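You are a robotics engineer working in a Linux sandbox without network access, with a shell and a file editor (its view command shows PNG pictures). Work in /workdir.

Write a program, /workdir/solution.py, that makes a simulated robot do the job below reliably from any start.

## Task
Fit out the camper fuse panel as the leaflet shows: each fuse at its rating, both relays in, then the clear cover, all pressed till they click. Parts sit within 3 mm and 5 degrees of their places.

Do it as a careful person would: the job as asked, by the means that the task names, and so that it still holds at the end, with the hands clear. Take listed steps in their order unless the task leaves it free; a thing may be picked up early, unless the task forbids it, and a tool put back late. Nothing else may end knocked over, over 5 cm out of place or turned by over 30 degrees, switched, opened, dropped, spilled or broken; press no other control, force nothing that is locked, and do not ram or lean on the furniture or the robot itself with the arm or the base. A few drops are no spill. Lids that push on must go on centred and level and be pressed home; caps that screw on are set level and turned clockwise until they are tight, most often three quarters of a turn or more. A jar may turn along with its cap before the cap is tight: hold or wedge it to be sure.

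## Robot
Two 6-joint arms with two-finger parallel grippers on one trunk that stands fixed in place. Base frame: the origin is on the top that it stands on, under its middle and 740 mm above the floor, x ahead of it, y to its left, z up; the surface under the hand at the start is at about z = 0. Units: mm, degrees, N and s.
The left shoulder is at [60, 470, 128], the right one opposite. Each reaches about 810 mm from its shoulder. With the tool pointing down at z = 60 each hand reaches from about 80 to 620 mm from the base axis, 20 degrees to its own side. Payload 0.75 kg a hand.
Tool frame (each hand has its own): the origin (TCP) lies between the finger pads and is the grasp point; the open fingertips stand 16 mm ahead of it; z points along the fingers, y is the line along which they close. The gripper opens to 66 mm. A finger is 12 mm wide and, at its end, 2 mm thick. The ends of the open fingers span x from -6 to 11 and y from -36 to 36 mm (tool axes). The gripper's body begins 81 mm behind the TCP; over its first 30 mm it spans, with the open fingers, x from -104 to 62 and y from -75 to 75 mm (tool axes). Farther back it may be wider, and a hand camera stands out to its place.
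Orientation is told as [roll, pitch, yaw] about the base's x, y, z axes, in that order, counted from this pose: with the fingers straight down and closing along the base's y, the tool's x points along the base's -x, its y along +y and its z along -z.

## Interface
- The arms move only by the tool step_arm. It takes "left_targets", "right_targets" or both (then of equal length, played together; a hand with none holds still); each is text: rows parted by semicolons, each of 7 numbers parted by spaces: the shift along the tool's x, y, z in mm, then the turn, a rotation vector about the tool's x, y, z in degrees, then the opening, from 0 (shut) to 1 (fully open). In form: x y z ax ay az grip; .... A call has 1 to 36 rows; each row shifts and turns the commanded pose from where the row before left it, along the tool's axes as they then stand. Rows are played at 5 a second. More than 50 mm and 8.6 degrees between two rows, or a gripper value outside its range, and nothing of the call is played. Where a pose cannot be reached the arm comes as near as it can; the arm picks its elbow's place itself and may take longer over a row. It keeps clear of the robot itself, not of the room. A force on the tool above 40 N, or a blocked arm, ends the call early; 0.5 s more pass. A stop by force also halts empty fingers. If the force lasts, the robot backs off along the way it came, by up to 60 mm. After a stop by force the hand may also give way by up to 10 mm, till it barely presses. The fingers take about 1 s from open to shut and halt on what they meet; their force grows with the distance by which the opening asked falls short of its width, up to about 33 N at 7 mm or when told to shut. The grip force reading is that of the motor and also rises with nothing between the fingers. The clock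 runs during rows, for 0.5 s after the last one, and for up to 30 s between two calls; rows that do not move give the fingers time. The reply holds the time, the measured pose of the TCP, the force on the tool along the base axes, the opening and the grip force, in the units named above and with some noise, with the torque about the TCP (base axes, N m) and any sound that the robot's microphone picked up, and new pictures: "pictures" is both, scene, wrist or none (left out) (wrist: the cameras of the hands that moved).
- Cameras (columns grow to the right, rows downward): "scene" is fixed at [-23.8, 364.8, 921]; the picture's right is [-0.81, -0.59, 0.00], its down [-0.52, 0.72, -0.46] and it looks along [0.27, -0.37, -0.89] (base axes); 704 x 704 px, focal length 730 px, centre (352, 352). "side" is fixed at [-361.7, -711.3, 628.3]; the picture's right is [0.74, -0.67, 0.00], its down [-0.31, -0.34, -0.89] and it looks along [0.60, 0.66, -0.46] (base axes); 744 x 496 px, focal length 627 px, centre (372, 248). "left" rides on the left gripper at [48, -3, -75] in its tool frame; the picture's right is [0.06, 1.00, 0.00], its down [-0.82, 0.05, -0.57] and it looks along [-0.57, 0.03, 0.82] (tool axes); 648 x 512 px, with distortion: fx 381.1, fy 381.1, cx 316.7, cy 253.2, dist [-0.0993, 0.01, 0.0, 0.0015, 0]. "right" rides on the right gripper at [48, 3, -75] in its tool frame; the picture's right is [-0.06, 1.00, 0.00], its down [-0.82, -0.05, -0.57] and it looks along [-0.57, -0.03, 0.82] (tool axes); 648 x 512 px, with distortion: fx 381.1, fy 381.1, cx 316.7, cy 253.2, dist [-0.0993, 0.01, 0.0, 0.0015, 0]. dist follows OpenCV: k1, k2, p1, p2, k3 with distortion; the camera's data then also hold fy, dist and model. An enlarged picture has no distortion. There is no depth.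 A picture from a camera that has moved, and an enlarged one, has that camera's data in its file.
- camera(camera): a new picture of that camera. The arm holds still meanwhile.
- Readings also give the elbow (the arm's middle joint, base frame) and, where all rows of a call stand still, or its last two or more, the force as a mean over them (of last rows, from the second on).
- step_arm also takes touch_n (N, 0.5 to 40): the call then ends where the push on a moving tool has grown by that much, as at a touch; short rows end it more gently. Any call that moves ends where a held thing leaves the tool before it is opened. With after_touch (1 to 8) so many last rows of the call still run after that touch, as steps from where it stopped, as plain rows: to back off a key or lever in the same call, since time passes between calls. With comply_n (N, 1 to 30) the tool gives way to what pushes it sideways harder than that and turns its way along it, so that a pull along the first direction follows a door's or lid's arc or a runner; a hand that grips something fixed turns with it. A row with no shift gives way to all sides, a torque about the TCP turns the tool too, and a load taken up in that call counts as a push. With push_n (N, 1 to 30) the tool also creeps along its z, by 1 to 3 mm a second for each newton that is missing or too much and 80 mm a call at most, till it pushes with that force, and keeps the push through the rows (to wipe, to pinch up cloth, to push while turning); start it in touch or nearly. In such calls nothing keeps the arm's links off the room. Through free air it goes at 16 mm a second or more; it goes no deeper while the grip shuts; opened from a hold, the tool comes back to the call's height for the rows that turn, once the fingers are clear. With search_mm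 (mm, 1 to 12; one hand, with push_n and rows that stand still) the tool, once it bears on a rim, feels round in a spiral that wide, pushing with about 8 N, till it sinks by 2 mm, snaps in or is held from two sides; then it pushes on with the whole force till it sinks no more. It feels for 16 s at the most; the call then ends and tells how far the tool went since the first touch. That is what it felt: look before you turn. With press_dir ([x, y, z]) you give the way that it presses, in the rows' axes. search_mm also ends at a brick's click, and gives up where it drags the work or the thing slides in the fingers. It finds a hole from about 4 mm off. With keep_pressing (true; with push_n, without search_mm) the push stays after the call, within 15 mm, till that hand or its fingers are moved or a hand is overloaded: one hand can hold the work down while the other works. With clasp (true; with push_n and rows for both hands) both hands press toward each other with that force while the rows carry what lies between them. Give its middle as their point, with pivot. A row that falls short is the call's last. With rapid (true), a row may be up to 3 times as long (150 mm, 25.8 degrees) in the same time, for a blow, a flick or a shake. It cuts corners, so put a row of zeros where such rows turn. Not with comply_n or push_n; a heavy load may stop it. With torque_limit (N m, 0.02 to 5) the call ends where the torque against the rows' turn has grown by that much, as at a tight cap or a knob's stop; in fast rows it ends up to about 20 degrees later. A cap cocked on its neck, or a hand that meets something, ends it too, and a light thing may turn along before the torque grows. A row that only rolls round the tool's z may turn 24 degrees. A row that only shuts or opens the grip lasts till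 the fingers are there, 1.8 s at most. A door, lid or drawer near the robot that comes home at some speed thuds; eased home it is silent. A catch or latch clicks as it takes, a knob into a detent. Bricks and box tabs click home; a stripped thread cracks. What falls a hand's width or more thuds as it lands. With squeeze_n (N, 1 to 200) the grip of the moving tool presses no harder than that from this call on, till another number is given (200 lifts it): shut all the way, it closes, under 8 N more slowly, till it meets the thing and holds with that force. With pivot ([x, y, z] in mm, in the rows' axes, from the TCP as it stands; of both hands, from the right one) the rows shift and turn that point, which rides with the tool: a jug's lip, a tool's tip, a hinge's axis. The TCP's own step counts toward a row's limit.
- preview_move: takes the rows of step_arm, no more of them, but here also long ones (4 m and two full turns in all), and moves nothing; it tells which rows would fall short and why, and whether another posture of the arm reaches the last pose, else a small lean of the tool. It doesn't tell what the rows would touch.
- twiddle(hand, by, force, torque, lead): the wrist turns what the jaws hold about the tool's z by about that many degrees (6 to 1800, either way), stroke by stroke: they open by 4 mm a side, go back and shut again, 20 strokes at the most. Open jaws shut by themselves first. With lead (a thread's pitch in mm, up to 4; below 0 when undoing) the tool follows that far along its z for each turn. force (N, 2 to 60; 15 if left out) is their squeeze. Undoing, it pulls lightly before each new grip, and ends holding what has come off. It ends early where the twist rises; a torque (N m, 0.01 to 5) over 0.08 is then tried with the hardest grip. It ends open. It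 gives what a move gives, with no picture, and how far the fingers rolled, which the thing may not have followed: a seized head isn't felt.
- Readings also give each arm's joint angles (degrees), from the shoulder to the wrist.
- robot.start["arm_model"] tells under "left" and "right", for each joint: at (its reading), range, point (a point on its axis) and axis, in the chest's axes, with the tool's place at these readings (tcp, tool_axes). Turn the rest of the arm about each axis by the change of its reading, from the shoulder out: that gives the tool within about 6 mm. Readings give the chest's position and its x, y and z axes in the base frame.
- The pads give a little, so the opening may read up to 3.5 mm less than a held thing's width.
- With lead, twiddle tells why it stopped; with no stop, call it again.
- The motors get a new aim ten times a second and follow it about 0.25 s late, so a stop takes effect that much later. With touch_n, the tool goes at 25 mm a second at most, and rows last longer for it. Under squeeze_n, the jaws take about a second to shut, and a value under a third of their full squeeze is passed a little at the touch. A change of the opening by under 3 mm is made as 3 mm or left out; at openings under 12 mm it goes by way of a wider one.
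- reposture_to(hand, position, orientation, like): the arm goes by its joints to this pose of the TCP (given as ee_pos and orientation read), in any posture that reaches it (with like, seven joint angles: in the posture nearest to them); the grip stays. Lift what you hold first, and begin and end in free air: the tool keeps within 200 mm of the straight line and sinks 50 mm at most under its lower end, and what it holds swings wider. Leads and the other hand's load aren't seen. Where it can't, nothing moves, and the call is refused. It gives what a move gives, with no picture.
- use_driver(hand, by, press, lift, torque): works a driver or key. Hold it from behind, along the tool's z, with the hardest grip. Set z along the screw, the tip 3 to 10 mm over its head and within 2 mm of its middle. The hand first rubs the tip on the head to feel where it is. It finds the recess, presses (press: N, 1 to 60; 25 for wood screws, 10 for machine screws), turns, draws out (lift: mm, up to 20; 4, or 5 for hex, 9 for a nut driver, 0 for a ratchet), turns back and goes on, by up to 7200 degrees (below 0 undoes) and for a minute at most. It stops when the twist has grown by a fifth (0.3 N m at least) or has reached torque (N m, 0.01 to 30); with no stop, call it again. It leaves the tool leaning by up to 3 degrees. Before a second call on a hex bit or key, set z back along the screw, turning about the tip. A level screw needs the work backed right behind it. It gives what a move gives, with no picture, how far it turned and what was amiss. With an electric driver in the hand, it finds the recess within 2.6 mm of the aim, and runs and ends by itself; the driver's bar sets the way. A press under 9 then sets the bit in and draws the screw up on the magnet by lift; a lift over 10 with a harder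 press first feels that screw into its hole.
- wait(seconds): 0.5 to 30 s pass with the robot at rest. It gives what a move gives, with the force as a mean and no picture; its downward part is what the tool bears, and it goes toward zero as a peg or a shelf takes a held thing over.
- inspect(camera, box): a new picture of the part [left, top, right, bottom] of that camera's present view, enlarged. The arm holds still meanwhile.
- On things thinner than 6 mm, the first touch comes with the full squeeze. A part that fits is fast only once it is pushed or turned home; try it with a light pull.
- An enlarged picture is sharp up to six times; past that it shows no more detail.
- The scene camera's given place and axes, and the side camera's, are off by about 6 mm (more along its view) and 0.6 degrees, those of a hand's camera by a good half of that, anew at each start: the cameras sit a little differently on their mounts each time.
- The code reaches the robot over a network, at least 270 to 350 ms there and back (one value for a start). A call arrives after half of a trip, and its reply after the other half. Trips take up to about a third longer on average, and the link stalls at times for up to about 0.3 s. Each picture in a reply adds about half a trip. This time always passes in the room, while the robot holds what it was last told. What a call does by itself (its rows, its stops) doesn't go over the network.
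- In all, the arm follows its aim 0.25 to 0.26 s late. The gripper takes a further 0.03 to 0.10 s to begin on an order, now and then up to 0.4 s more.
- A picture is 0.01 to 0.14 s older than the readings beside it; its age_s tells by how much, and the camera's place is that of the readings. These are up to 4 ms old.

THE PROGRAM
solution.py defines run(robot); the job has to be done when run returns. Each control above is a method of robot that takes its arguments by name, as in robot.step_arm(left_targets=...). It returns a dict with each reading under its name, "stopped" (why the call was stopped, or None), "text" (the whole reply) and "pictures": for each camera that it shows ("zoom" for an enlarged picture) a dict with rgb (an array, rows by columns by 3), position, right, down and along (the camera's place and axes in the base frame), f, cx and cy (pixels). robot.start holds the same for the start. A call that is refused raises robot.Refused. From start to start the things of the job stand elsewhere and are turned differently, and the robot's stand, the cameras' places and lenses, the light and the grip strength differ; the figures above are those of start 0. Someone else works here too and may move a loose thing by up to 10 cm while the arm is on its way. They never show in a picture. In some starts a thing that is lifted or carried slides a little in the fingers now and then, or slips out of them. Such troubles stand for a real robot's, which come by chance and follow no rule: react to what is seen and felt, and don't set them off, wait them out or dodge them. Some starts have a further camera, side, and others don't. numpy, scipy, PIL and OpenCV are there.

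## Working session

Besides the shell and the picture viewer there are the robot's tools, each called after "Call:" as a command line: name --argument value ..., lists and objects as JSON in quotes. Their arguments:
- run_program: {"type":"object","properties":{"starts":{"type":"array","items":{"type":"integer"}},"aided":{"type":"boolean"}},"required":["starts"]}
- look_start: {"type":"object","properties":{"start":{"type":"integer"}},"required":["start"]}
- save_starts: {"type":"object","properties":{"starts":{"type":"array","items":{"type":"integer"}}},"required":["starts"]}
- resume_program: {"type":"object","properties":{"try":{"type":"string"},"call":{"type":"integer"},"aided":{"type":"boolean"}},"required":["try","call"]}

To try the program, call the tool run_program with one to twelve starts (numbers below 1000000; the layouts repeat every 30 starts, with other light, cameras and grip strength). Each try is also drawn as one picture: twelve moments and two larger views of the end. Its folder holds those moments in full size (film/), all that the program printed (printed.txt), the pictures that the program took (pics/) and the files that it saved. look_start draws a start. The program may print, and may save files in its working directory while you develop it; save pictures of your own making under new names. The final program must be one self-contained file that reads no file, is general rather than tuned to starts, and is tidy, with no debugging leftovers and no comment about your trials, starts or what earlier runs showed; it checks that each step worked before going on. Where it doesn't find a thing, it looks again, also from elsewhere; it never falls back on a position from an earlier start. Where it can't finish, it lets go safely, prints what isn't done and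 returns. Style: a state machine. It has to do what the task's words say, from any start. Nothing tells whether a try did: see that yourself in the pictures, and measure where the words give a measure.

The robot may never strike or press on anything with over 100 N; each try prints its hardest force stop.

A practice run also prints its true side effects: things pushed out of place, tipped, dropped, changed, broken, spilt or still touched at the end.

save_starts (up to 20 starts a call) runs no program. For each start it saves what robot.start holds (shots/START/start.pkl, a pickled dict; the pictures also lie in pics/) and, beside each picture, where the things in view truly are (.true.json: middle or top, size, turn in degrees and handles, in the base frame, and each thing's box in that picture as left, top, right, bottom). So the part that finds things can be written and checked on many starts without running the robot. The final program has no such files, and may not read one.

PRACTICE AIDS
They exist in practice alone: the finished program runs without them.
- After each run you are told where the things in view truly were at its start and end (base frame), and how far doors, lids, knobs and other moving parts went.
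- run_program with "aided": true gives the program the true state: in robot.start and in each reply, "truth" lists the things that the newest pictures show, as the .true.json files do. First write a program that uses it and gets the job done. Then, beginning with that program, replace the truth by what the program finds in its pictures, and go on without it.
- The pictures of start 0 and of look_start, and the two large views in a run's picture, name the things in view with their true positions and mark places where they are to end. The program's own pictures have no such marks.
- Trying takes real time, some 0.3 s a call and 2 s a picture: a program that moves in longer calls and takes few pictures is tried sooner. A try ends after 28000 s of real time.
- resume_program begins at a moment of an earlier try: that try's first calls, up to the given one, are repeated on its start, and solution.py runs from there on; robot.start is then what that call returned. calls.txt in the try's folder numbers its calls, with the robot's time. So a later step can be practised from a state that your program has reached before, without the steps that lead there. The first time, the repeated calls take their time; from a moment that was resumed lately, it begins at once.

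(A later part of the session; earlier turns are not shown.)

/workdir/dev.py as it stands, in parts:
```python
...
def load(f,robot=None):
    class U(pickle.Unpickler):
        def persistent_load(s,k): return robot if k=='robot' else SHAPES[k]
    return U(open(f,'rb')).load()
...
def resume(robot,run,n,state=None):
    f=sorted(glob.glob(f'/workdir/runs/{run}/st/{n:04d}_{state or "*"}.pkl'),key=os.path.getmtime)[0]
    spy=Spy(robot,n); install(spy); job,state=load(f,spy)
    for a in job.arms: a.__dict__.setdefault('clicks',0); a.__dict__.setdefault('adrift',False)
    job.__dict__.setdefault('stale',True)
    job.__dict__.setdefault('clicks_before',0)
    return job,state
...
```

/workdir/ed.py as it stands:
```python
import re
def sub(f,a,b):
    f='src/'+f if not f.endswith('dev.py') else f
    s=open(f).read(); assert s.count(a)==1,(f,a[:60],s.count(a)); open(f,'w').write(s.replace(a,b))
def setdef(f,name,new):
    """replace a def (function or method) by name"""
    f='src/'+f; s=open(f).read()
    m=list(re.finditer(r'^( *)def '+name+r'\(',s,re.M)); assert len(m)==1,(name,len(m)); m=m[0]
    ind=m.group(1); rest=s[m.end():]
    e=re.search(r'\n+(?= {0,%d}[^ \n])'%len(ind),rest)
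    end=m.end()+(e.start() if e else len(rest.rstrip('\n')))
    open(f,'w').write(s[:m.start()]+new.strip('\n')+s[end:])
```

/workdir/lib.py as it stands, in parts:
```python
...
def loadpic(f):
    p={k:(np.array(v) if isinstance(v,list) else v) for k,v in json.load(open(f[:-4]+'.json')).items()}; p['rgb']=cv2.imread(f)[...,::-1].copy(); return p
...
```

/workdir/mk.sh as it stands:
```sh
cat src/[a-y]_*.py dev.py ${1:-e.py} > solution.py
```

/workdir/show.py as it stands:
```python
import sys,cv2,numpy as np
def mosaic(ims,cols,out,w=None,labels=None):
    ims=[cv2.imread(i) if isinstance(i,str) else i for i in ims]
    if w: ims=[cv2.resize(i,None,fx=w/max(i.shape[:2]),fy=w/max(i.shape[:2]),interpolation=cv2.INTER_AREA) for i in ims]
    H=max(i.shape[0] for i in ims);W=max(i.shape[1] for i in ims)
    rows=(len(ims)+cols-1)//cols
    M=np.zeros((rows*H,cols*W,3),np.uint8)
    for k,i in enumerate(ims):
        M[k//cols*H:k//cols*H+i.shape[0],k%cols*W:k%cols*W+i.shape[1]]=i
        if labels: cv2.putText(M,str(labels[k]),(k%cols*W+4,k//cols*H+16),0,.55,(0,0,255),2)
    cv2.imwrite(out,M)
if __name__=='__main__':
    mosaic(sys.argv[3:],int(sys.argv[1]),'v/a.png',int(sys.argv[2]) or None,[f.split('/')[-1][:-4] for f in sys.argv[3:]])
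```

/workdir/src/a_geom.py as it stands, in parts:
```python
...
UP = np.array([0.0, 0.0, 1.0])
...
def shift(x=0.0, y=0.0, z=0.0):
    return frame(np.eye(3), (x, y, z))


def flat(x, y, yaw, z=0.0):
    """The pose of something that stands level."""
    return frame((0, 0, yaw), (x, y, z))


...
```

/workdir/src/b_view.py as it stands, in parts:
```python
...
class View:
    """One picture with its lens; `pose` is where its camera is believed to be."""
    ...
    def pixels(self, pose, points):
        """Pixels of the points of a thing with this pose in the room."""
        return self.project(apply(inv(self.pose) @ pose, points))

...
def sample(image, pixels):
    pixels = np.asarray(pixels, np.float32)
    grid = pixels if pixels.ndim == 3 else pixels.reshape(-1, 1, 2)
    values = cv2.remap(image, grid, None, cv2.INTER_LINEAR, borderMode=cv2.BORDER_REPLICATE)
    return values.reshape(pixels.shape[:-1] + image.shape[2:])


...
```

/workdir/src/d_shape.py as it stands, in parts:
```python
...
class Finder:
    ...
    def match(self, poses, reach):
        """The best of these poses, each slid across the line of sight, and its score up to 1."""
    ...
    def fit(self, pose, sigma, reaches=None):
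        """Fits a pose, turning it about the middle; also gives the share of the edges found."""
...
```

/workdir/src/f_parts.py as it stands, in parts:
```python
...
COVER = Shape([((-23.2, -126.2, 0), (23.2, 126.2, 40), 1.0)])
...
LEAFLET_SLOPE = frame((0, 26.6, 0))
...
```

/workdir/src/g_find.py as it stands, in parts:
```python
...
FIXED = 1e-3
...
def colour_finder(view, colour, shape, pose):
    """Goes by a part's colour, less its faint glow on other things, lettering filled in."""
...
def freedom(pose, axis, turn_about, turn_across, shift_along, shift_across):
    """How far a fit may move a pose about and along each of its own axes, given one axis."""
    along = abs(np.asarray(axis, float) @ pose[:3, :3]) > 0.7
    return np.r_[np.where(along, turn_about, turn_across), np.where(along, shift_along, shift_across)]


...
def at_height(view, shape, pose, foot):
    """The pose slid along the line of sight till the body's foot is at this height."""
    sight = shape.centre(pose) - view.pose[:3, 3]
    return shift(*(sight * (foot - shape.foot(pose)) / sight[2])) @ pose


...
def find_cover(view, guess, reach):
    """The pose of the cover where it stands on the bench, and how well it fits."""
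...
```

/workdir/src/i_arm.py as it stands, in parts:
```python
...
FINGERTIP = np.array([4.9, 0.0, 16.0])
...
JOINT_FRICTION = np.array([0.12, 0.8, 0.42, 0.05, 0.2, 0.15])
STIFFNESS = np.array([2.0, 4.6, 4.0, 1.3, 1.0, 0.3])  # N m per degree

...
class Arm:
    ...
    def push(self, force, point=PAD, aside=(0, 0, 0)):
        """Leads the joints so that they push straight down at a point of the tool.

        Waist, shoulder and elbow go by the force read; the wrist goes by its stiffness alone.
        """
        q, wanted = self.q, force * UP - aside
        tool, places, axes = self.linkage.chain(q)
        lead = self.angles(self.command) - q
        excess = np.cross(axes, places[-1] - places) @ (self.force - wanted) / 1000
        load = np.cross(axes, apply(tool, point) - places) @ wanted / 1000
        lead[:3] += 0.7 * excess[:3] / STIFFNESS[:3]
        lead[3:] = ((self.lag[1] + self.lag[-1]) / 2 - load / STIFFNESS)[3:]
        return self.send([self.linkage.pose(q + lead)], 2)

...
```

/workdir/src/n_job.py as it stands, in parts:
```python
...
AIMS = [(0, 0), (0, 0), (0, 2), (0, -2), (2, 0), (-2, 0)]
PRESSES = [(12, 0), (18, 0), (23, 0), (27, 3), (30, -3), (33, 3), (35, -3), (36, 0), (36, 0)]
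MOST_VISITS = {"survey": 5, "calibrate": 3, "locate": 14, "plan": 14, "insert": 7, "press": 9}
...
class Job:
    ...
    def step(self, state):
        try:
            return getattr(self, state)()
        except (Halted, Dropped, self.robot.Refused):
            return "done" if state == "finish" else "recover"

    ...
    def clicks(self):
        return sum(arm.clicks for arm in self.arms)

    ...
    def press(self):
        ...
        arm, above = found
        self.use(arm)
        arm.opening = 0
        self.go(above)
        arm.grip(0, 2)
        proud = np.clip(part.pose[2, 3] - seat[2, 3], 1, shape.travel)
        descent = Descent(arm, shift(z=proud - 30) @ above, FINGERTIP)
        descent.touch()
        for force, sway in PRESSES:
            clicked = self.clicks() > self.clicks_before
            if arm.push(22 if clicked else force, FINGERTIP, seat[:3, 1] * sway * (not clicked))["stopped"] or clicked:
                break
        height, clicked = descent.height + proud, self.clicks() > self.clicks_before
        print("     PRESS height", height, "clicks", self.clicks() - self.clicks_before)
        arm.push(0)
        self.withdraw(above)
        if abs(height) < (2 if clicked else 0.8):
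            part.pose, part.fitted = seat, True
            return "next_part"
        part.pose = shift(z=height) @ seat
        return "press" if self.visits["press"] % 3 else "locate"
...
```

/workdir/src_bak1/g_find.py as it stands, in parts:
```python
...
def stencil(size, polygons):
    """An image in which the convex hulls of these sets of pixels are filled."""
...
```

```bash
cd /workdir; cat runs/030*/printed.txt | cut -c1-200
```

```text
[203] t=0 press 60 A fuse left
     touch 5 [-1.16 -0.05  0.24] F [ 1.7 -1.7  6.5] rot [ 0.08  0.12 -0.4 ]
       F12 [-1.22  0.91 -0.13] [  6.7 -11.1  13.9] lead [-0.15  1.03  0.72 -0.15  0.58 -0.02] rot [ 0.28  0.04 -0.48]
       F18 [-1.23  1.88 -0.53] [ 0.2 -2.  11.1] lead [-0.03  1.64  0.82 -0.47  0.65 -0.01] rot [ 0.48  0.14 -0.49]
       F23 [-1.17  2.4  -0.59] [ 0.1 -0.5 14.9] lead [ 0.1   2.78  1.22 -0.4   1.13 -0.04] rot [ 0.59 -0.05 -0.55]
       F27 [-1.46  2.96 -0.88] [  7.2 -13.8  25.3] lead [-0.2   3.71  1.87 -0.87  1.54 -0.  ] rot [ 0.79 -0.04 -0.64]
       F30 [-1.58  2.78 -1.14] [ 0.   0.4 27.7] lead [ 0.26  4.48  1.99 -0.29  0.81 -0.11] rot [ 0.89 -0.24 -0.7 ]
       F33 [-1.56  2.81 -1.13] [  7.  -15.8  30.1] lead [-0.1   4.77  2.44 -1.04  1.77 -0.09] rot [ 0.99 -0.24 -0.69]
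   !! 217 step ['stopped in row 3 (left hand): the force on the tool passed its limit at 45 N (the readings are from ']
       F35 [-1.25  3.32 -0.88] [-5.2  8.7 -1.8] lead [0. 0. 0. 0. 0. 0.] rot [ 1.09 -0.53 -0.63]
     PRESS height 5.2586763055583 clicks 0
       f0 [-1.28  3.22 -0.89] [ 4.7 -8.   2.2] lead [-0.03 -0.14  0.29 -0.09 -0.01 -0.01] rot [ 1.09 -0.43 -0.65]
press
[219] t=433 press 30 A fuse left
     touch 11 [-0.01  0.25 -0.48] F [ 7.3 -9.7  1.9] rot [-1.14 -0.72  0.03]
       F12 [-0.11  0.45 -0.68] [ 5.5 -7.6  7. ] lead [-0.07  0.34  0.48 -0.27  0.2   0.12] rot [-1.15 -0.72  0.03]
       F18 [-0.22  0.65 -0.88] [ 4.2 -6.1 13.1] lead [-0.05  1.4   0.79 -0.35  0.3   0.12] rot [-1.15 -0.71  0.02]
       F23 [-0.22  0.65 -0.98] [ 6.9 -8.9 22. ] lead [-0.02  2.29  1.17 -0.41  0.33  0.12] rot [-1.15 -0.71  0.02]
       F27 [-0.51  1.49 -1.26] [ 1.1 -3.7 19.5] lead [-0.37  2.94  1.08 -0.68  0.93  0.11] rot [-1.05 -0.71  0.02]
       F30 [-0.13  0.18 -1.49] [ 6.9 -9.9 34.2] lead [ 0.14  3.81  1.54 -0.3   0.24  0.14] rot [-1.35 -0.82  0.01]
       F33 [-0.21  0.71 -1.57] [ 2.3 -3.2 27.4] lead [-0.11  3.96  1.26 -0.75  0.97  0.11] rot [-1.25 -0.81  0.01]
       F35 [-0.28  0.07 -1.67] [ 5.4 -4.3 38.8] lead [ 0.13  4.67  1.51 -0.23  0.19 -0.06] rot [-1.35 -0.93  0.11]
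       F36 [-0.15  0.16 -1.66] [-0.4 -0.6 34.4] lead [-0.2   4.64  1.21 -0.48  0.64  0.18] rot [-1.34 -1.02  0.01]
       F36 [-0.27  0.5  -1.66] [-5.7  7.  29.3] lead [-0.06  4.73  1.34 -0.58  0.4   0.15] rot [-1.25 -0.92  0.01]
     PRESS height -0.65694293514251 clicks 0
       f0 [-0.1  -0.19 -1.18] [-6.   9.5 12.3] lead [ 0.03  2.21  0.35 -0.2  -0.31  0.13] rot [-1.25 -0.82  0.02]
[243] t=468 press 50 A fuse left
     touch 7 [0.21 0.41 0.03] F [ 2.7 -2.6  3.7] rot [-0.28 -0.18 -0.03]
       F12 [-0.14  0.7  -1.03] [ 5.6 -6.6 15.2] lead [-0.01  1.5   0.54 -0.27  0.44  0.17] rot [-0.27 -0.37 -0.15]
       F18 [-0.13  0.8  -1.03] [-2.6  0.9 13.3] lead [-0.17  1.93  0.55 -0.5   0.13  0.08] rot [-0.28 -0.38 -0.05]
       F23 [-0.12  0.96 -1.13] [  7.  -10.6  21.8] lead [ 0.12  2.79  0.8  -0.53  0.44  0.18] rot [-0.38 -0.48 -0.06]
       F27 [-0.03  1.5  -1.27] [-1.2 -0.5 21.7] lead [-0.22  3.45  0.88 -0.6   0.75  0.14] rot [-0.17 -0.67 -0.15]
       F30 [ 0.03  0.45 -1.36] [ 2.6 -1.5 31.3] lead [ 0.2   4.11  1.33 -0.23 -0.08  0.04] rot [-0.27 -0.88 -0.15]
       F33 [ 0.17  0.67 -1.43] [ 2.3 -8.5 34.2] lead [-0.37  4.25  1.41 -0.77  0.84  0.11] rot [-0.17 -0.98 -0.14]
       F35 [ 0.09  0.46 -1.42] [-0.9  3.9 31.3] lead [ 0.4   4.55  1.32 -0.3  -0.13  0.31] rot [-0.16 -1.07 -0.34]
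       F36 [ 0.08  0.47 -1.57] [ 5.  -7.4 38.3] lead [ 0.04  4.86  1.54 -0.42  0.45  0.02] rot [-0.06 -1.28 -0.34]
       F36 [ 0.09  0.7  -1.46] [-5.3  7.6 29.9] lead [ 0.03  4.85  1.39 -0.58  0.25  0.15] rot [ 0.04 -1.28 -0.33]
     PRESS height -0.45997660284913167 clicks 0
       f0 [ 0.18  0.37 -0.97] [-3.7  5.3 13.4] lead [ 0.07  2.31  0.01 -0.34 -0.12  0.19] rot [-0.06 -1.28 -0.33]
[263] t=496 press 20 A fuse left
     touch 6 [-0.74 -0.07  0.02] F [ 3.8 -5.2  3.3] rot [-0.32 -0.21 -0.05]
       F12 [-0.73  0.02 -0.26] [  7.7 -10.5  14.2] lead [-0.11  1.46  0.49 -0.56  0.46  0.16] rot [-0.31 -0.31 -0.14]
       F18 [-0.81  0.17 -0.32] [-1.4  3.1 11.1] lead [-0.3   2.03  0.54 -0.46  0.54 -0.16] rot [-0.11 -0.51 -0.09]
       F23 [-0.92  0.37 -0.42] [ 3.2 -9.1 24.2] lead [-0.4   2.94  1.09 -0.91  0.85  0.12] rot [-0.11 -0.51 -0.09]
       F27 [-1.    0.9  -0.51] [ 1.4 -7.3 20.4] lead [-0.25  3.34  1.08 -1.21  1.42  0.09] rot [-0.01 -0.5  -0.09]
       F30 [-1.09  0.7  -0.56] [ 4.3 -2.1 30.6] lead [ 0.44  4.32  1.4  -0.48  0.7  -0.08] rot [ 0.09 -0.8  -0.13]
       F33 [-0.99  0.94 -0.66] [ 2.9 -8.7 24.8] lead [-0.28  4.49  1.59 -1.35  1.6   0.19] rot [ 0.19 -0.79 -0.22]
   !! 278 step ['stopped in row 3 (left hand): the force on the tool passed its limit at 42 N (the readings are from ']
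       F35 [-1.02  0.82  0.06] [ 1.7 -1.2  1.3] lead [0. 0. 0. 0. 0. 0.] rot [ 0.19 -0.9  -0.1 ]
     PRESS height 1.0630794676056254 clicks 0
       f0 [-0.36  1.14 -0.11] [-5.6  5.7 -1.7] lead [-0.14 -0.08 -0.07 -0.08 -0.15  0.09] rot [ 0.3  -1.09 -0.15]
[280] t=521 press 30 A fuse left
     touch 6 [-0.23  0.46  0.55] F [ 1.8 -1.4  3.9] rot [-0.24 -0.2  -0.09]
       F12 [-0.76  1.84 -0.83] [ 0.3 -1.2  9.6] lead [ 0.01  1.25  0.67 -0.32  0.38  0.12] rot [-0.05 -0.09 -0.11]
       F18 [-0.83  1.93 -1.02] [  7.5 -10.4  18.9] lead [ 0.06  1.96  0.95 -0.33  0.5   0.02] rot [-0.05 -0.19 -0.11]
       F23 [-0.85  2.14 -1.08] [ 0.4 -1.1 18.1] lead [-0.02  2.6   0.86 -0.24  0.5   0.03] rot [ 0.06 -0.39 -0.2 ]
       F27 [-0.91  3.13 -1.34] [ 1.8 -6.3 23.2] lead [-0.28  3.21  1.34 -0.61  0.77  0.01] rot [ 0.36 -0.38 -0.19]
       F30 [-0.98  2.62 -1.38] [ 1.4 -2.  27.6] lead [ 0.24  3.9   1.55  0.08  0.06 -0.2 ] rot [ 0.46 -0.7  -0.18]
       F33 [-0.99  3.09 -1.53] [ 2.  -6.6 31.2] lead [-0.14  4.23  1.91 -0.54  0.83 -0.08] rot [ 0.76 -0.8  -0.17]
       F35 [-1.12  2.   -1.51] [ 5.8 -5.5 38.5] lead [ 0.4   4.8   1.82 -0.1   0.4   0.  ] rot [ 0.56 -1.1  -0.27]
       F36 [-1.29  2.49 -1.83] [-5.2  7.6 27.8] lead [-0.01  4.7   1.65 -0.11  0.36 -0.11] rot [ 0.96 -1.3  -0.36]
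   !! 297 step ['stopped in row 3 (left hand): the force on the tool passed its limit at 41 N (the readings are from ']
       F36 [-0.74  1.71 -0.63] [ 2.  -4.   4.1] lead [0. 0. 0. 0. 0. 0.] rot [ 0.77 -1.51 -0.35]
     PRESS height 0.3657046409260687 clicks 0
       f0 [-0.6   1.5  -0.42] [-1.1  1.7 -1.7] lead [ 0.08 -0.21 -0.24 -0.11  0.18  0.  ] rot [ 0.77 -1.62 -0.35]
```

```bash
cd /workdir; cat > p1.py <<'E'
from ed import *
sub('i_arm.py','''        excess = np.cross(axes, places[-1] - places) @ (self.force - wanted) / 1000
''','''        excess = np.cross(axes, places[-1] - places) @ ((self.force - wanted) * PUSH_GAIN) / 1000
''')
sub('i_arm.py','lead[:3] += 0.7 * excess[:3]','lead[:3] += excess[:3]')
sub('i_arm.py','STIFFNESS = np.array([2.0, 4.6, 4.0, 1.3, 1.0, 0.3])  # N m per degree','STIFFNESS = np.array([3.0, 4.0, 4.0, 1.5, 1.5, 0.3])  # N m per degree\nPUSH_GAIN = np.array([0.5, 0.5, 0.75])')
sub('n_job.py','''        for force, sway in PRESSES:
            clicked = self.clicks() > self.clicks_before
            if arm.push(22 if clicked else force, FINGERTIP, seat[:3, 1] * sway * (not clicked))["stopped"] or clicked:
                break
''','''        middle = descent.offset
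        for force, sway in PRESSES:
            clicked = self.clicks() > self.clicks_before
            aside = 3 * (middle - descent.offset) * [1, 1, 0] + seat[:3, 1] * sway * (not clicked)
            if arm.push(22 if clicked else force, FINGERTIP, aside)["stopped"] or clicked:
                break
''')
sub('n_job.py','PRESSES = [(12, 0), (18, 0), (23, 0), (27, 3), (30, -3), (33, 3), (35, -3), (36, 0), (36, 0)]','PRESSES = [(14, 0), (20, 0), (23, 0), (25, 3), (26, -3), (27, 5), (28, -5), (29, 7), (30, -7), (31, 7), (32, -7), (33, 0), (34, 0)]')
E
python p1.py; cat > e.py <<'E'
def run(robot):
    job,state=resume(robot,'024_start15',203,'press'); job.visits['press']=1; arm=job.arm
    print(job.step('press'))
    for i in range(1):
        job.part=job.bench.parts[i%3]; job.clicks_before=job.clicks(); job.step('press')
E
sh mk.sh
```

```text
(no output)
```

Call:
resume_program --try "024_start15" --call 203 --aided true

```text
start 15: the program ran to its end; ended at 475 s after 45 calls; force stops 0; side effects: none; picture: runs/031_start15/film.png
truly, at the start (base frame, mm): blue blade fuse middle [199.0, 241.0, 24.0], turned -93.0 degrees; yellow blade fuse middle [196.0, 202.0, 24.0], turned -93.0 degrees; orange blade fuse middle [192.0, 122.0, 24.0], turned -93.0 degrees; green blade fuse middle [190.0, 82.0, 24.0], turned -93.0 degrees; red blade fuse middle [188.0, 42.0, 24.0], turned -93.0 degrees; cube relay middle [155.0, -101.0, 14.0], turned 162.0 degrees; cube relay middle [276.0, 9.0, 14.0], turned -93.0 degrees; clear fuse cover middle [319.0, -329.0, 20.0], turned 3.0 degrees; leaflet middle [506.0, -26.0, 133.0], turned -84.0 degrees; relay holder middle [225.0, -125.0, 10.0], turned -90.0 degrees; purple blade fuse middle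 [194.0, 162.0, 24.0], turned -93.0 degrees; fuse holder middle [193.0, 142.0, 10.0], turned -93.0 degrees
truly, at the end (base frame, mm): blue blade fuse middle [350.0, -40.0, 34.0], turned -90.0 degrees; yellow blade fuse middle [350.0, -9.0, 35.0], turned -90.0 degrees; orange blade fuse middle [193.0, 121.0, 24.0], turned -93.0 degrees; green blade fuse middle [350.0, 53.0, 34.0], turned -90.0 degrees; red blade fuse middle [350.0, 22.0, 34.0], turned 90.0 degrees; cube relay middle [155.0, -101.0, 14.0], turned 162.0 degrees; cube relay middle [276.0, 9.0, 14.0], turned -93.0 degrees; clear fuse cover middle [319.0, -329.0, 20.0], turned 3.0 degrees; leaflet middle [506.0, -26.0, 133.0], turned -84.0 degrees; purple blade fuse middle [196.0, 160.0, 24.0], turned -93.0 degrees; fuse holder middle [194.0, 141.0, 10.0], turned -93.0 degrees; relay holder middle [225.0, -125.0, 10.0], turned -90.0 degrees; safety goggles middle [620.0, -550.0, 37.0], turned -76.0 degrees
] lead [ 0.24  3.26  1.54 -0.53  0.46 -0.01] rot [ 0.48  0.24 -0.52]
       F26 [-1.82  1.28 -1.61] [-1.   3.8 22.8] lead [ 0.35  3.6   1.37  0.1  -0.11 -0.09] rot [ 0.48  0.05 -0.58]
       F27 [-2.25  1.35 -3.7 ] [  7.6 -12.1  29.5] lead [-0.02  3.76  1.6  -0.84  0.8   0.13] rot [ 0.69  0.06 -0.79]
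   !! 217 step ['heard: snap']
       F28 [-1.13  1.34 -6.28] [ 4.6 -4.4 29.6] lead [ 0.23  3.86  1.2  -0.21 -0.04 -0.22] rot [ 0.68 -0.05 -0.49]
       F22 [-1.11  1.33 -6.07] [-2.3  8.5 19. ] lead [ 0.28  3.3   0.7  -0.1   0.25  0.  ] rot [ 0.68 -0.14 -0.57]
     PRESS height 0.06453837816955499 clicks 1
       f0 [-0.68  0.83 -5.67] [-4.   6.9  5.2] lead [ 0.04  1.08  0.02  0.03 -0.08 -0.19] rot [ 0.68 -0.15 -0.46]
next_part
[220] t=435 press 30 A fuse left
     touch 11 [-0.66  0.28  0.44] F [ 7.6 -9.9  0.5] rot [-1.05 -0.72  0.04]
       F14 [-1.17  0.84 -0.95] [ 6.3 -6.8  9.2] lead [ 0.06  0.71  0.43 -0.12  0.73  0.05] rot [-1.15 -0.82  0.02]
       F20 [-1.29  0.51 -1.17] [ 3.  -4.7 18.1] lead [-0.05  1.91  0.83 -0.29  0.08  0.09] rot [-1.25 -0.82  0.01]
       F23 [-1.29  0.61 -1.27] [ 3.3 -5.  21.8] lead [-0.11  2.5   0.97 -0.38  0.09  0.09] rot [-1.25 -0.82  0.01]
       F25 [-1.16  0.8  -1.35] [ 2.  -5.4 24.3] lead [-0.32  2.94  0.98 -0.53  0.5   0.05] rot [-1.25 -0.92  0.01]
       F26 [-1.26  0.8  -1.35] [-4.6  5.5 20.2] lead [-0.08  3.29  0.94 -0.05 -0.3   0.06] rot [-1.25 -0.92  0.01]
       F27 [-1.34  0.93 -1.34] [ 0.  -3.8 26.5] lead [-0.34  3.73  1.46 -0.68  0.48  0.03] rot [-1.15 -0.92  0.01]
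       F28 [-1.35  0.6  -1.35] [-2.7  3.9 27.7] lead [ 0.04  4.05  1.41  0.   -0.52  0.1 ] rot [-1.25 -0.92  0.01]
       F29 [-1.34  0.93 -1.44] [ 3.4 -7.5 33.1] lead [-0.39  4.    1.58 -0.94  0.81  0.07] rot [-1.15 -0.92  0.01]
       F30 [-1.23  0.15 -1.49] [-0.7  3.2 32.1] lead [ 0.1   4.01  1.22 -0.07 -0.62  0.25] rot [-1.45 -0.82 -0.01]
       F31 [-1.28  1.1  -1.55] [ 0.7 -5.3 29.2] lead [-0.49  3.83  1.12 -0.9   1.04  0.09] rot [-1.25 -0.91 -0.1 ]
       F32 [-1.55  0.32 -1.7 ] [-4.2  6.6 32.6] lead [ 0.08  4.37  1.02 -0.02 -0.57  0.11] rot [-1.55 -0.82 -0.02]
       F33 [-1.49  0.67 -1.76] [-5.3  5.9 28.2] lead [-0.18  4.26  1.17 -0.42  0.05  0.06] rot [-1.35 -0.91 -0.11]
       F34 [-1.49  0.77 -1.86] [ 1.2 -3.1 37.2] lead [-0.22  4.71  1.5  -0.52  0.11  0.1 ] rot [-1.35 -0.91 -0.11]
     PRESS height -0.8608383341915058 clicks 0
       f0 [-1.1   0.55 -0.98] [-8.4 11.   2.8] lead [-0.1   1.38 -0.41 -0.05 -0.02  0.1 ] rot [-1.45 -0.91 -0.1 ]
```

```bash
cd /workdir; : > e.py; sh mk.sh; cat lib.py; cat t28.py; cat src/d_shape.py | sed -n 60,212p; cat src/e_colour.py
```

```text
import glob,pickle,json,os,sys,time
for _f in sorted(glob.glob('/workdir/src/[a-y]_*.py')): exec(compile(open(_f).read(),_f,'exec'))
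from show import mosaic
np.set_printoptions(suppress=True,precision=2,linewidth=170)
def start(i): return pickle.load(open(f'/workdir/shots/{i}/start.pkl','rb'))
def truth(i):
    T={}
    for f in glob.glob(f'/workdir/shots/{i}/pics/*.true.json'):
        for t in json.load(open(f))['things']: T[(t['name'],tuple(t['centre']))]=t
    return list(T.values())
def loadpic(f):
    p={k:(np.array(v) if isinstance(v,list) else v) for k,v in json.load(open(f[:-4]+'.json')).items()}; p['rgb']=cv2.imread(f)[...,::-1].copy(); return p
def bgr(v): return np.ascontiguousarray(v.rgb[...,::-1].astype(np.uint8))
def drawpts(im,uv,c=(0,0,255),r=1):
    for p in np.reshape(uv,(-1,2)):
        if abs(p).max()<5000: cv2.circle(im,tuple(int(x) for x in np.rint(p*16)),r*16,c,-1,cv2.LINE_AA,4)
PAN={0:(350,-50),1:(400,-100),2:(350,-50),3:(350,-100),4:(350,-100),5:(350,-150),6:(350,-100),7:(400,-100),8:(400,-150),9:(400,-100),10:(350,0),11:(400,-50),12:(400,-50),13:(400,-50),14:(400,-50),15:(350,-50),16:(400,-50),17:(400,0),18:(400,-100),19:(350,-50),20:(400,0),21:(400,-50),22:(400,-50),23:(400,-150),24:(400,-100),25:(400,-50),26:(400,0),27:(400,0),28:(400,-100),29:(400,-50)}
def views(run):
    out=[]
    for d in pickle.load(open(f'/workdir/runs/{run}/views.pkl','rb')):
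        v=View.__new__(View); v.__dict__.update(d); v.rgb=v.rgb.astype(np.float32); v.grey=v.rgb.mean(2); out.append(v)
    return out
def state(run): return pickle.load(open(f'/workdir/runs/{run}/state.pkl','rb'))
R15=['015_start2','015_start9','015_start22','015_start57','015_start48']
def cviews(run):
    V=views(run); S=state(run)
    for h in('left','right','scene'):
        vs=[v for v in V if v.side==h]
        if vs and not hasattr(vs[0],'bench'):
            w=bench_colour([v for v in vs if v.tag in('high','cal','scene')])
            for v in vs: v.bench=w
    for v in V:
        if v.side!='scene':
            a=Arm.__new__(Arm); a.__dict__.update(S[0][v.side]); a.linkage=Linkage.__new__(Linkage); a.linkage.__dict__.update(S[0][v.side]['linkage']); a.bench_colour=v.bench; a.place_view(v)
    return V
PAL=dict(wood=(90,90,60),brown=(20,60,110),clear=(200,160,120),grey=(220,220,220),red=(0,0,255),orange=(0,140,255),yellow=(0,255,255),green=(0,255,0),blue=(255,0,0),purple=(255,0,200))
def classes(v):
    im=np.zeros(v.rgb.shape,np.uint8)
    for c,p in PAL.items(): im[likeness(v,c)>.5]=p
    return im
def drawshape(v,shape,P,im=None,k=1):
    im=bgr(v) if im is None else im
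    drawpts(im,v.pixels(P,shape.edges(v,P,1.5,shape is RELAY)[0]),(0,0,255),1)
    for p in shape.pins: cv2.polylines(im,[cv2.convexHull(v.pixels(P,corners(*p)).astype(np.int32))],True,(255,0,0))
    if shape.mark is not None: cv2.polylines(im,[v.pixels(P,shape.mark).astype(np.int32)],True,(0,255,0))
    return im

class FakeRobot:
    def __init__(s,i): s.start=start(i)
def truebench(i):
    r=FakeRobot(i); A=[Arm(r,h) for h in('left','right')]; B=Bench(A); T=truth(i); B.panel=flat(*PAN[i],0)
    g=lambda n:[t for t in T if n in t['name']]
    t=g('leaflet')[0]; B.leaflet=flat(*t['centre'][:2],t['yaw']+90)@shift(-96.5)
    B.holders=[(sh,flat(*t['centre'][:2],t['yaw']+90)) for n,sh in(('fuse holder',FUSE_HOLDER),('relay holder',RELAY_HOLDER)) for t in g(n)]
    rel=g('cube')
    for p in B.parts+[B.spare]:
        p.rough=False
        if p.shape is FUSE: t=g(p.colour)[0]; p.pose=flat(*t['centre'][:2],t['yaw']+90,20)
        elif p.shape is COVER: t=g('cover')[0]; p.pose=flat(*t['centre'][:2],t['yaw']+90)
        else:
            t=rel.pop(0); p.pose=shift(*t['centre'])@flat(0,0,t['yaw']+90)@(frame((-90,0,0)) if t['tilt'] else np.eye(4))@shift(z=-7)
    B.wood=np.ones((len(MAP_X),len(MAP_Y)))
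    return A,B

# ---- dev pickles offline
_src=open('/workdir/dev.py').read(); exec(compile(_src,'dev.py','exec'))
def rv(run,n): return load(f'/workdir/runs/{run}/st/v{n:04d}.pkl')
def rs(run,n,state='*'): return load(sorted(glob.glob(f'/workdir/runs/{run}/st/{n:04d}_{state}.pkl'),key=os.path.getmtime)[0])
from lib import *
R='024_start15'; ims=[]
for n,m,st in ((469,467,'locate'),(491,488,'locate'),(513,510,'locate'),(537,535,'pick'),(539,537,'locate'),(563,561,'pick'),(569,567,'locate'),(591,588,'locate')):
    v=rv(R,n); j=rs(R,m,st)[0]; P,q=find_cover(v,level(COVER,j.part.pose),35 if st=='locate' else 12); print(n,round(q,2),round(LASTQ[0],2),twist(P)); ims.append(drawshape(v,COVER,P))
mosaic(ims,4,'v/a.png',490)
        self.twins = [np.eye(4)] if mark is not None else [np.eye(4), flat(0, 0, 180)]

    def centre(self, pose):
        return apply(pose, self.middle)

    def placed(self, turn, centre):
        """The pose with this turn that has the body's middle at `centre`."""
        return frame(turn[:3, :3], centre) @ shift(*-self.middle)

    def foot(self, pose):
        """The height of the body's lowest point."""
        return apply(pose, self.points)[:, 2].min()

    def look_alikes(self):
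        """The turns about its middle that leave the body's outline about the same."""
        return [turn for turn in CUBE_TURNS
                if abs(abs(turn[:3, :3]) @ self.size - self.size).max() < 4]

    def edges(self, view, pose, spacing, creases=False):
        """Points on the edges in view, the edges' directions, and their boxes' middles."""
        eye = (inv(pose) @ view.pose)[:3, 3]
        found = []
        for box in self.boxes:
            points, directions = box_edges(*box, eye, spacing, creases)
            free = np.ones(len(points), bool)
            for other in self.boxes:
                if other is not box:
                    free &= ~crosses_box(points, eye, other[0], other[1])
            middle = np.tile(np.add(box[0], box[1]) / 2, (len(points), 1))
            found.append(np.hstack([points, directions, middle])[free])
        if creases and self.mark is not None and eye[2] > self.high[2] + 10:
            points, directions = outline_points(self.mark, spacing)
            found.append(np.hstack([points, directions, np.tile(self.mark.mean(0), (len(points), 1))]))
        return np.split(np.vstack(found), 3, axis=1)


def stencil(size, polygons):
    """An image in which the convex hulls of these sets of pixels are filled."""
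    image = np.zeros(size[::-1], np.uint8)
    for pixels in polygons:
        hull = cv2.convexHull(np.rint(np.clip(pixels, -2e3, 2e3) * 8).astype(np.int32))
        cv2.fillConvexPoly(image, hull, 1, cv2.LINE_8, 3)
    return image


def disc(radius):
    return cv2.getStructuringElement(cv2.MORPH_ELLIPSE, (2 * int(radius) + 1,) * 2)


def ramp(values, zero, one):
    return np.clip((values - zero) / (one - zero), 0, 1)


class Finder:
    """Finds a shape in an image that is made from a view. Reaches are in mm."""

    creases = False
    reaches = (2.5, 1.5, 0.8, 0.5, 0.4)

    def __init__(self, view, image, shape):
        self.view, self.image, self.shape = view, image, shape

    def match(self, poses, reach):
        """The best of these poses, each slid across the line of sight, and its score up to 1."""
        view, shape = self.view, self.shape
        centre = shape.centre(poses[0])
        grain = 1.5 if shape.size.max() < 50 else 0.6
        zoom = grain * apply(inv(view.pose), centre)[2] / view.focal[0]
        origin = view.pixels(np.eye(4), centre)
        extent = max(abs(view.pixels(pose, shape.points) - origin).max() for pose in poses)
        half, slack = int(min(extent * zoom, 250)) + 5, int(reach * grain)
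        steps = np.arange(-half - slack, half + slack + 1) / zoom
        grid = origin + np.stack(np.meshgrid(steps, steps), -1)
        evidence = self.evidence(sample(blur(self.image, 0.4 / zoom), grid), view.shows(grid))
        best = (-np.inf, None, None, 1)
        for pose in poses:
            scores, full = self.scores(evidence, pose, 2 * half + 1, lambda points: (
                view.pixels(pose, points) - origin) * zoom + half)
            at = np.unravel_index(scores.argmax(), scores.shape)
            if scores[at] > best[0]:
                best = (scores[at], pose, at, full)
        score, pose, (r, c), full = best
        pixel = view.pixels(pose, shape.middle) + (np.array([c, r]) - slack) / zoom
        depth = apply(inv(view.pose) @ pose, shape.middle)[2]
        return shape.placed(pose, apply(view.pose, view.rays(pixel)[0] * depth)), score / full

    def fit(self, pose, sigma, reaches=None):
        """Fits a pose, turning it about the middle; also gives the share of the edges found."""
        view, shape = self.view, self.shape
        prior = pose = pose @ shift(*shape.middle)
        back = shift(*-shape.middle)
        pixels_per_mm = view.focal[0] / norm((inv(view.pose) @ pose)[:3, 3])
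        for reach in reaches or self.reaches:
            reach = max(3, int(reach * pixels_per_mm))
            points, directions, middles = shape.edges(view, pose @ back, 1.0, self.creases)
            pixels, normals, values, shown = cross_profiles(view, self.image, pose @ back, points,
                                                            directions, reach, middles)
            offsets, good = best_steps(self.strength(values[:, :-2] - values[:, 2:]), shown, 0.12)
            if good.sum() < 12:
                return prior @ back, 0.0
            pose, error, _ = solve_pose(view, pose, points[good] - shape.middle,
                                        (pixels + offsets[:, None] * normals)[good], normals[good],
                                        prior, sigma, 0.12 * reach)
        close = abs(error) < max(1.0, 0.2 * pixels_per_mm)
        return pose @ back, close.sum() / max(shown[:, reach].sum(), 0.5 * len(points))


class AreaFinder(Finder):
    """For an image in which the shape is light and all else is dark."""

    def strength(self, steps):
        return steps

    def evidence(self, patch, shown):
        return ((2 * patch - 1) * shown).astype(np.float32)

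    def scores(self, evidence, pose, size, project):
        inside = stencil((size, size), [project(self.shape.points)])
        around = cv2.dilate(inside, disc(4)) - inside
        filled = cv2.matchTemplate(evidence, inside.astype(np.float32), cv2.TM_CCORR)
        spilt = cv2.matchTemplate(np.maximum(evidence, 0), around.astype(np.float32), cv2.TM_CCORR)
        return filled - 0.5 * spilt, inside.sum()


class EdgeFinder(Finder):
    """For a shape whose faces may be lighter or darker than what lies beside them."""

    creases = True
    reaches = (1.2, 0.8, 0.5, 0.4)
    HEADINGS = np.arange(12) * np.pi / 12

    def __init__(self, view, shape, pose):
        softness = max(0.8, 0.2 * view.focal[0] / norm(shape.centre(pose) - view.pose[:3, 3]))
        self.gain = np.hypot(softness, 1.2)
        super().__init__(view, self.gain * np.log(blur(view.rgb, softness) + 12), shape)

    def strength(self, steps):
        return norm(steps, axis=2)

    def evidence(self, patch, shown):
        """For each heading, how clearly an edge runs that way."""
        down, right = np.gradient(blur(patch, 0.7) / self.gain, axis=(0, 1))
        slopes = np.array([norm(down * np.cos(a) - right * np.sin(a), axis=2) for a in self.HEADINGS])
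        return np.sqrt(ramp(slopes - np.roll(slopes, 6, axis=0), 0.01, 0.12)) * shown

    def scores(self, evidence, pose, size, project):
        points, directions, _ = self.shape.edges(self.view, pose, self.shape.size.max() / 16, True)
        pixels = project(points)
        x, y = (project(points + directions) - pixels).T
        headings = np.rint(np.arctan2(y, x) / self.HEADINGS[1]).astype(int) % 12
        span = evidence.shape[1] - size + 1
        places = np.clip(np.rint(pixels), 0, size - 1).astype(int)
        return sum(evidence[h, r:r + span, c:c + span] for h, (c, r) in zip(headings, places)), len(points)

# ---------------------------------------------------------------------------
# Colours, with the bench's wood as the reference
# ---------------------------------------------------------------------------
WOOD = np.array([1.0, 0.85, 0.65])
# The cameras' tone curve makes hue and saturation depend on brightness; these
# tables give them at the brightnesses in LEVELS.
LEVELS = [40, 70, 120, 200, 250]
WOOD_SATURATION = [0.45, 0.43, 0.40, 0.34, 0.27]
VIVID_SATURATION = [0.86, 0.79, 0.68, 0.60, 0.48]
HUE_RANGES = {"red": (-20, [7, 8, 10, 12, 13]), "orange": ([7, 8, 10, 12, 13], [22, 25, 29, 35, 40]),
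              "yellow": ([31, 32, 34, 38, 42], 75), "green": (80, 165), "blue": (200, 250),
              "purple": (255, 320), "brown": (15, [28.5, 28.5, 28.7, 30.5, 31.5]),
              "wood": ([28.5, 28.5, 28.7, 30.5, 31.5], 42)}


def bench_colour(views):
    """The commonest colour of the bench in one camera's pictures, red taken as 1."""
    seen = []
    for view in views:
        image, shown = view.plan(view.rgb, np.eye(4), np.arange(100, 480, 4.0),
                                 np.arange(-500, 350, 4.0), 0.0)
        seen.append(image[shown & (image[..., 0] > 70) & (image.max(axis=2) < 250)])
    seen = np.vstack(seen)
    tints = np.log((seen[:, 1:] + 1) / seen[:, :1])
    tint = np.median(tints, axis=0)
    for reach in (0.2, 0.1, 0.06):
        tint = np.median(tints[norm(tints - tint, axis=1) < reach], axis=0)
    return np.r_[1.0, np.exp(tint)]


def tones(view):
    """Hue, saturation and brightness of a picture after white balance."""
    balanced = blur(view.rgb, 0.7) * (WOOD / view.bench).astype(np.float32)
    hue, saturation, value = cv2.split(cv2.cvtColor(balanced, cv2.COLOR_RGB2HSV))
    return wrap(hue - 150) + 150, saturation * value / (value + 4), value


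def likeness(view, colour):
    """How much each pixel looks like this colour, from 0 to 1."""
    hue, saturation, value = tones(view)

    def limit(table):
        return np.interp(value, LEVELS, np.broadcast_to(table, len(LEVELS)))

    paleness = 1 - saturation / limit(WOOD_SATURATION)
    if colour == "grey":
        like = ramp(paleness, 0.15, 0.55) * ramp(value, 35, 75)
    elif colour == "clear":
        like = ramp(paleness, 0.05, 0.45) * ramp(value, 50, 80)
    elif colour == "white":
        like = ramp(paleness, 0.3, 0.6) * ramp(value, 70, 110)
    else:
        low, high = map(limit, HUE_RANGES[colour])
        like = ramp(np.minimum(hue - low, high - hue), -1.5, 1.5) * ramp(saturation * value, 8, 20)
        vivid = ramp(saturation - limit(VIVID_SATURATION), -0.08, 0.08)
        if colour in ("brown", "wood"):
            like *= ramp(paleness, 0.4, 0.2) * (1 - vivid)
        else:
            like *= vivid if colour in ("orange", "yellow") else ramp(saturation, 0.3, 0.5)
    return like.astype(np.float32)
```

```bash
cd /workdir; python t28.py
```

```text
469 0.7 0.77 [   0.      0.     93.56  319.84 -324.45   -7.25]
491 0.73 0.85 [   0.     -0.     93.36  318.26 -322.37   -1.98]
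513 0.73 0.85 [   0.     -0.     93.33  318.04 -322.07   -1.95]
537 0.73 0.83 [   0.      0.     93.83  287.27 -316.92   -2.66]
539 0.52 0.69 [   0.      0.     93.67  359.9  -311.     -3.86]
563 0.86 0.92 [  -0.     -0.     93.78  387.19 -309.61   -2.29]
569 0.7 0.84 [   0.      0.     93.72  389.81 -308.76   -3.51]
591 0.72 0.83 [   0.     -0.     93.72  389.13 -308.97   -2.36]
```

View /workdir/v/a.png

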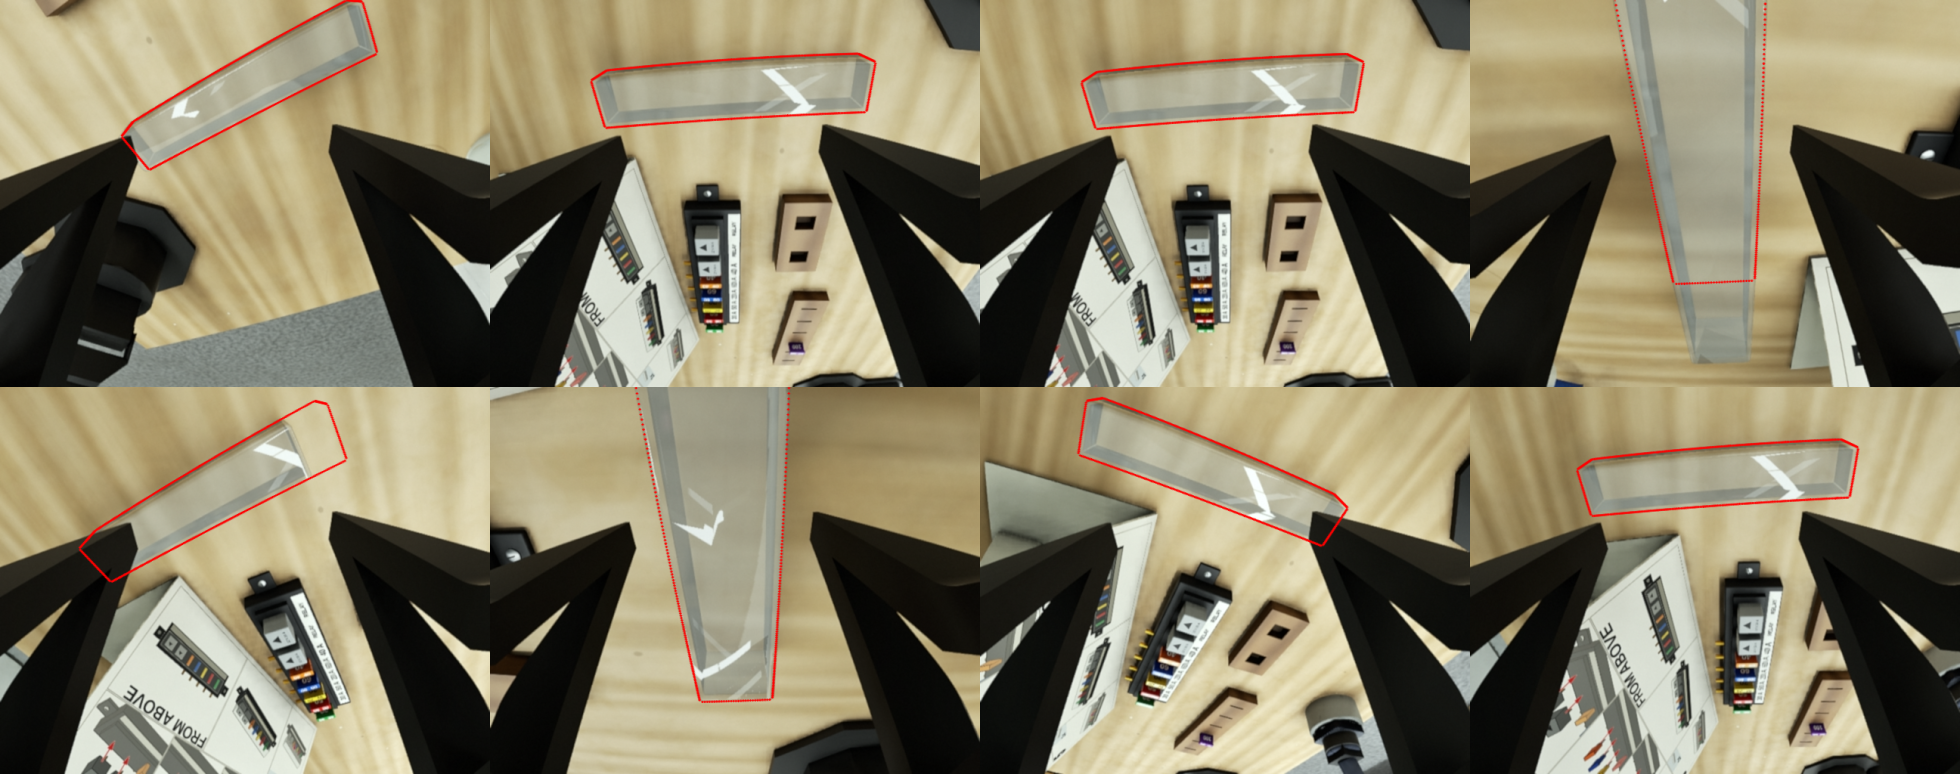

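```bash
cd /workdir; cat > p1.py <<'E'
from ed import *
setdef('g_find.py','find_cover','''def find_cover(view, guess, reach):
    """The pose of the cover where it stands on the bench, and how well it fits."""
    finder = colour_finder(view, "clear", COVER, guess)
    pose = finder.match([guess @ flat(0, 0, yaw) for yaw in range(-20, 21, 2)], reach)[0]
    for stage in (1, 2):
        pose = at_height(view, COVER, pose, 0.0)
        if stage == 2:
            pose = finder.match([pose @ shift(y=y) for y in sorted(range(-100, 101, 5), key=abs)], 2)[0]
        pose, quality = finder.fit(pose, freedom(pose, UP, 5, FIXED, 1, 8), (7, 4, 2.5, 1.5, 1))
    inside = (stencil(view.size, [view.pixels(pose, COVER.points)]) > 0) & (view.hidden == 0)
    fill = 2 * finder.image[inside].sum() / (inside.sum() + 1) - 1
    return at_height(view, COVER, pose, 0.0), (quality + fill) / 2
''')
E
python p1.py; time python t28.py
```

```text
469 0.7 0.77 [   0.      0.     93.55  320.68 -322.55    0.  ]
491 0.73 0.85 [   0.     -0.     93.36  318.28 -322.91    0.  ]
513 0.73 0.85 [   0.     -0.     93.33  318.06 -322.61    0.  ]
537 0.89 0.99 [   0.      0.     93.83  388.13 -310.06    0.  ]
539 0.73 0.88 [   0.      0.     93.67  388.62 -310.13    0.  ]
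563 0.86 0.92 [  -0.     -0.     93.78  388.   -309.66    0.  ]
569 0.7 0.84 [   0.      0.     93.72  390.24 -309.63    0.  ]
591 0.72 0.83 [   0.     -0.     93.72  389.17 -309.62    0.  ]
real	0m3.871s
user	0m3.968s
sys	0m0.072s
```

View /workdir/v/a.png

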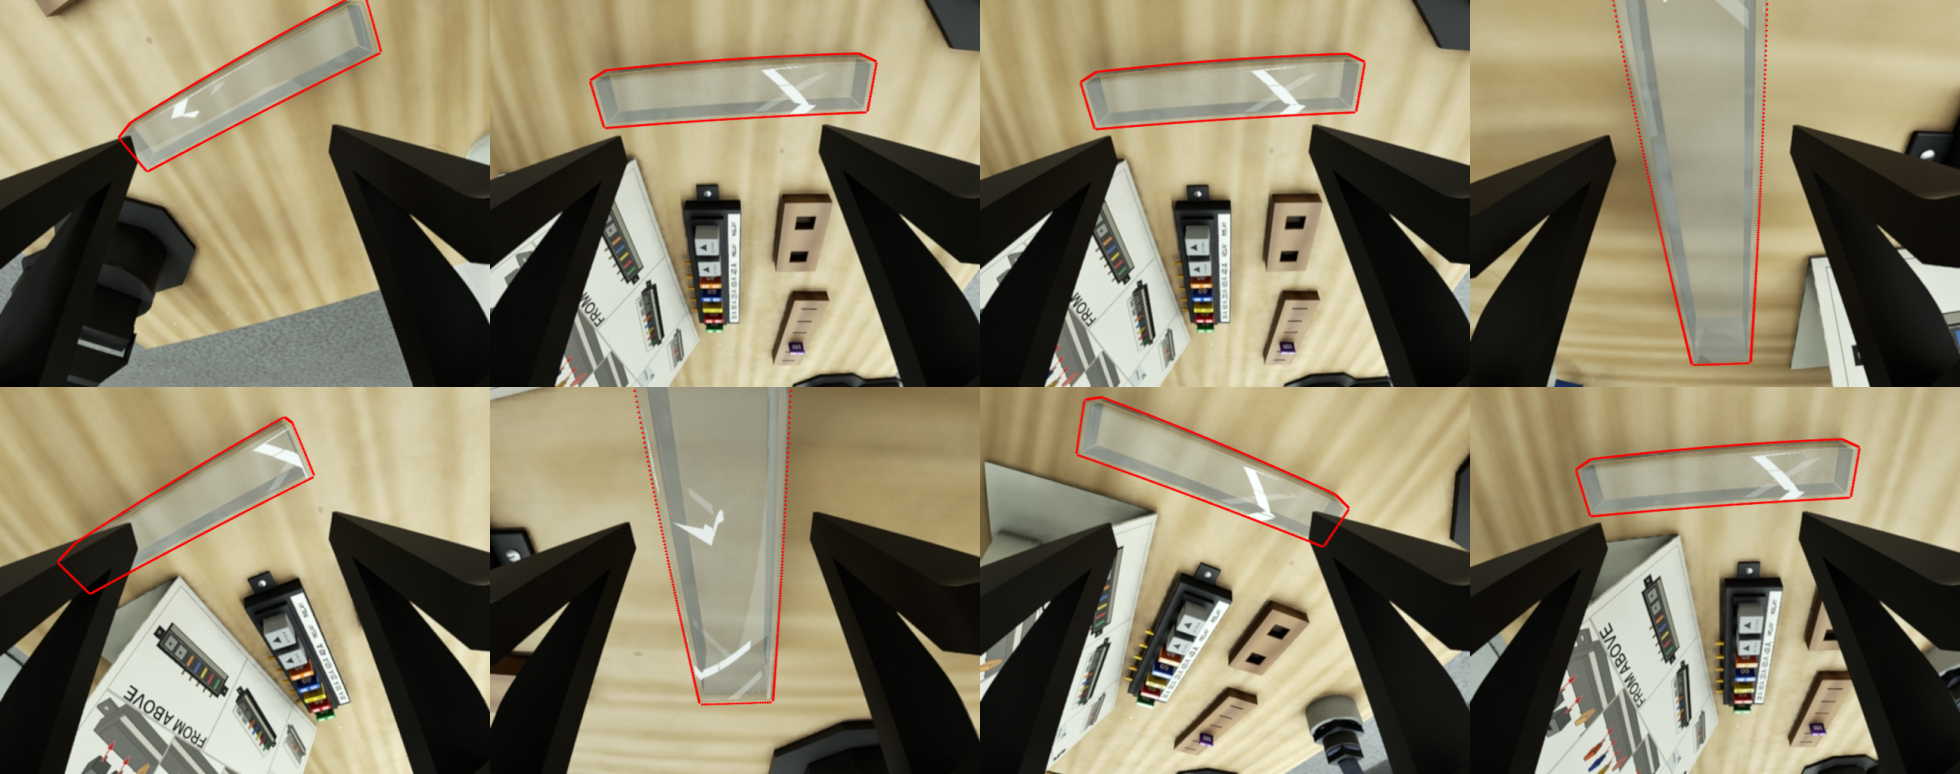

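```bash
cd /workdir; ls shots | tr '\n' ' '; cat > t31.py <<'E'
from lib import *
ims=[]
for i in range(30):
    best=None
    for f in glob.glob(f'shots/{i}/pics/*.true.json'):
        for t in json.load(open(f))['things']:
            if t['name']=='leaflet' and 'scene' in f: best=(f,t)
    f,t=best; v=View(loadpic(f.replace('.true.json','.png')))
    P=flat(*t['centre'][:2],t['yaw']+90)@shift(-96.5)@LEAFLET_SLOPE
    Y,Z=np.meshgrid(np.arange(212,-212,-1.3),np.arange(297,0,-1.3)); pts=np.stack([0*Y,Y,Z],-1)
    uv=v.pixels(P,pts.reshape(-1,3)).reshape(Y.shape+(2,)); im=sample(v.rgb,uv)[...,::-1].astype(np.uint8).copy(); cv2.putText(im,str(i),(5,20),0,.7,(0,0,255),2); ims.append(im)
cv2.imwrite('v/a.png',np.vstack([np.hstack(ims[i:i+6]) for i in range(0,30,6)]))
E
python t31.py
```

```text
0 1 10 11 12 13 14 15 16 17 18 19 2 20 21 22 23 24 25 26 27 28 29 3 4 5 6 7 8 9 
```

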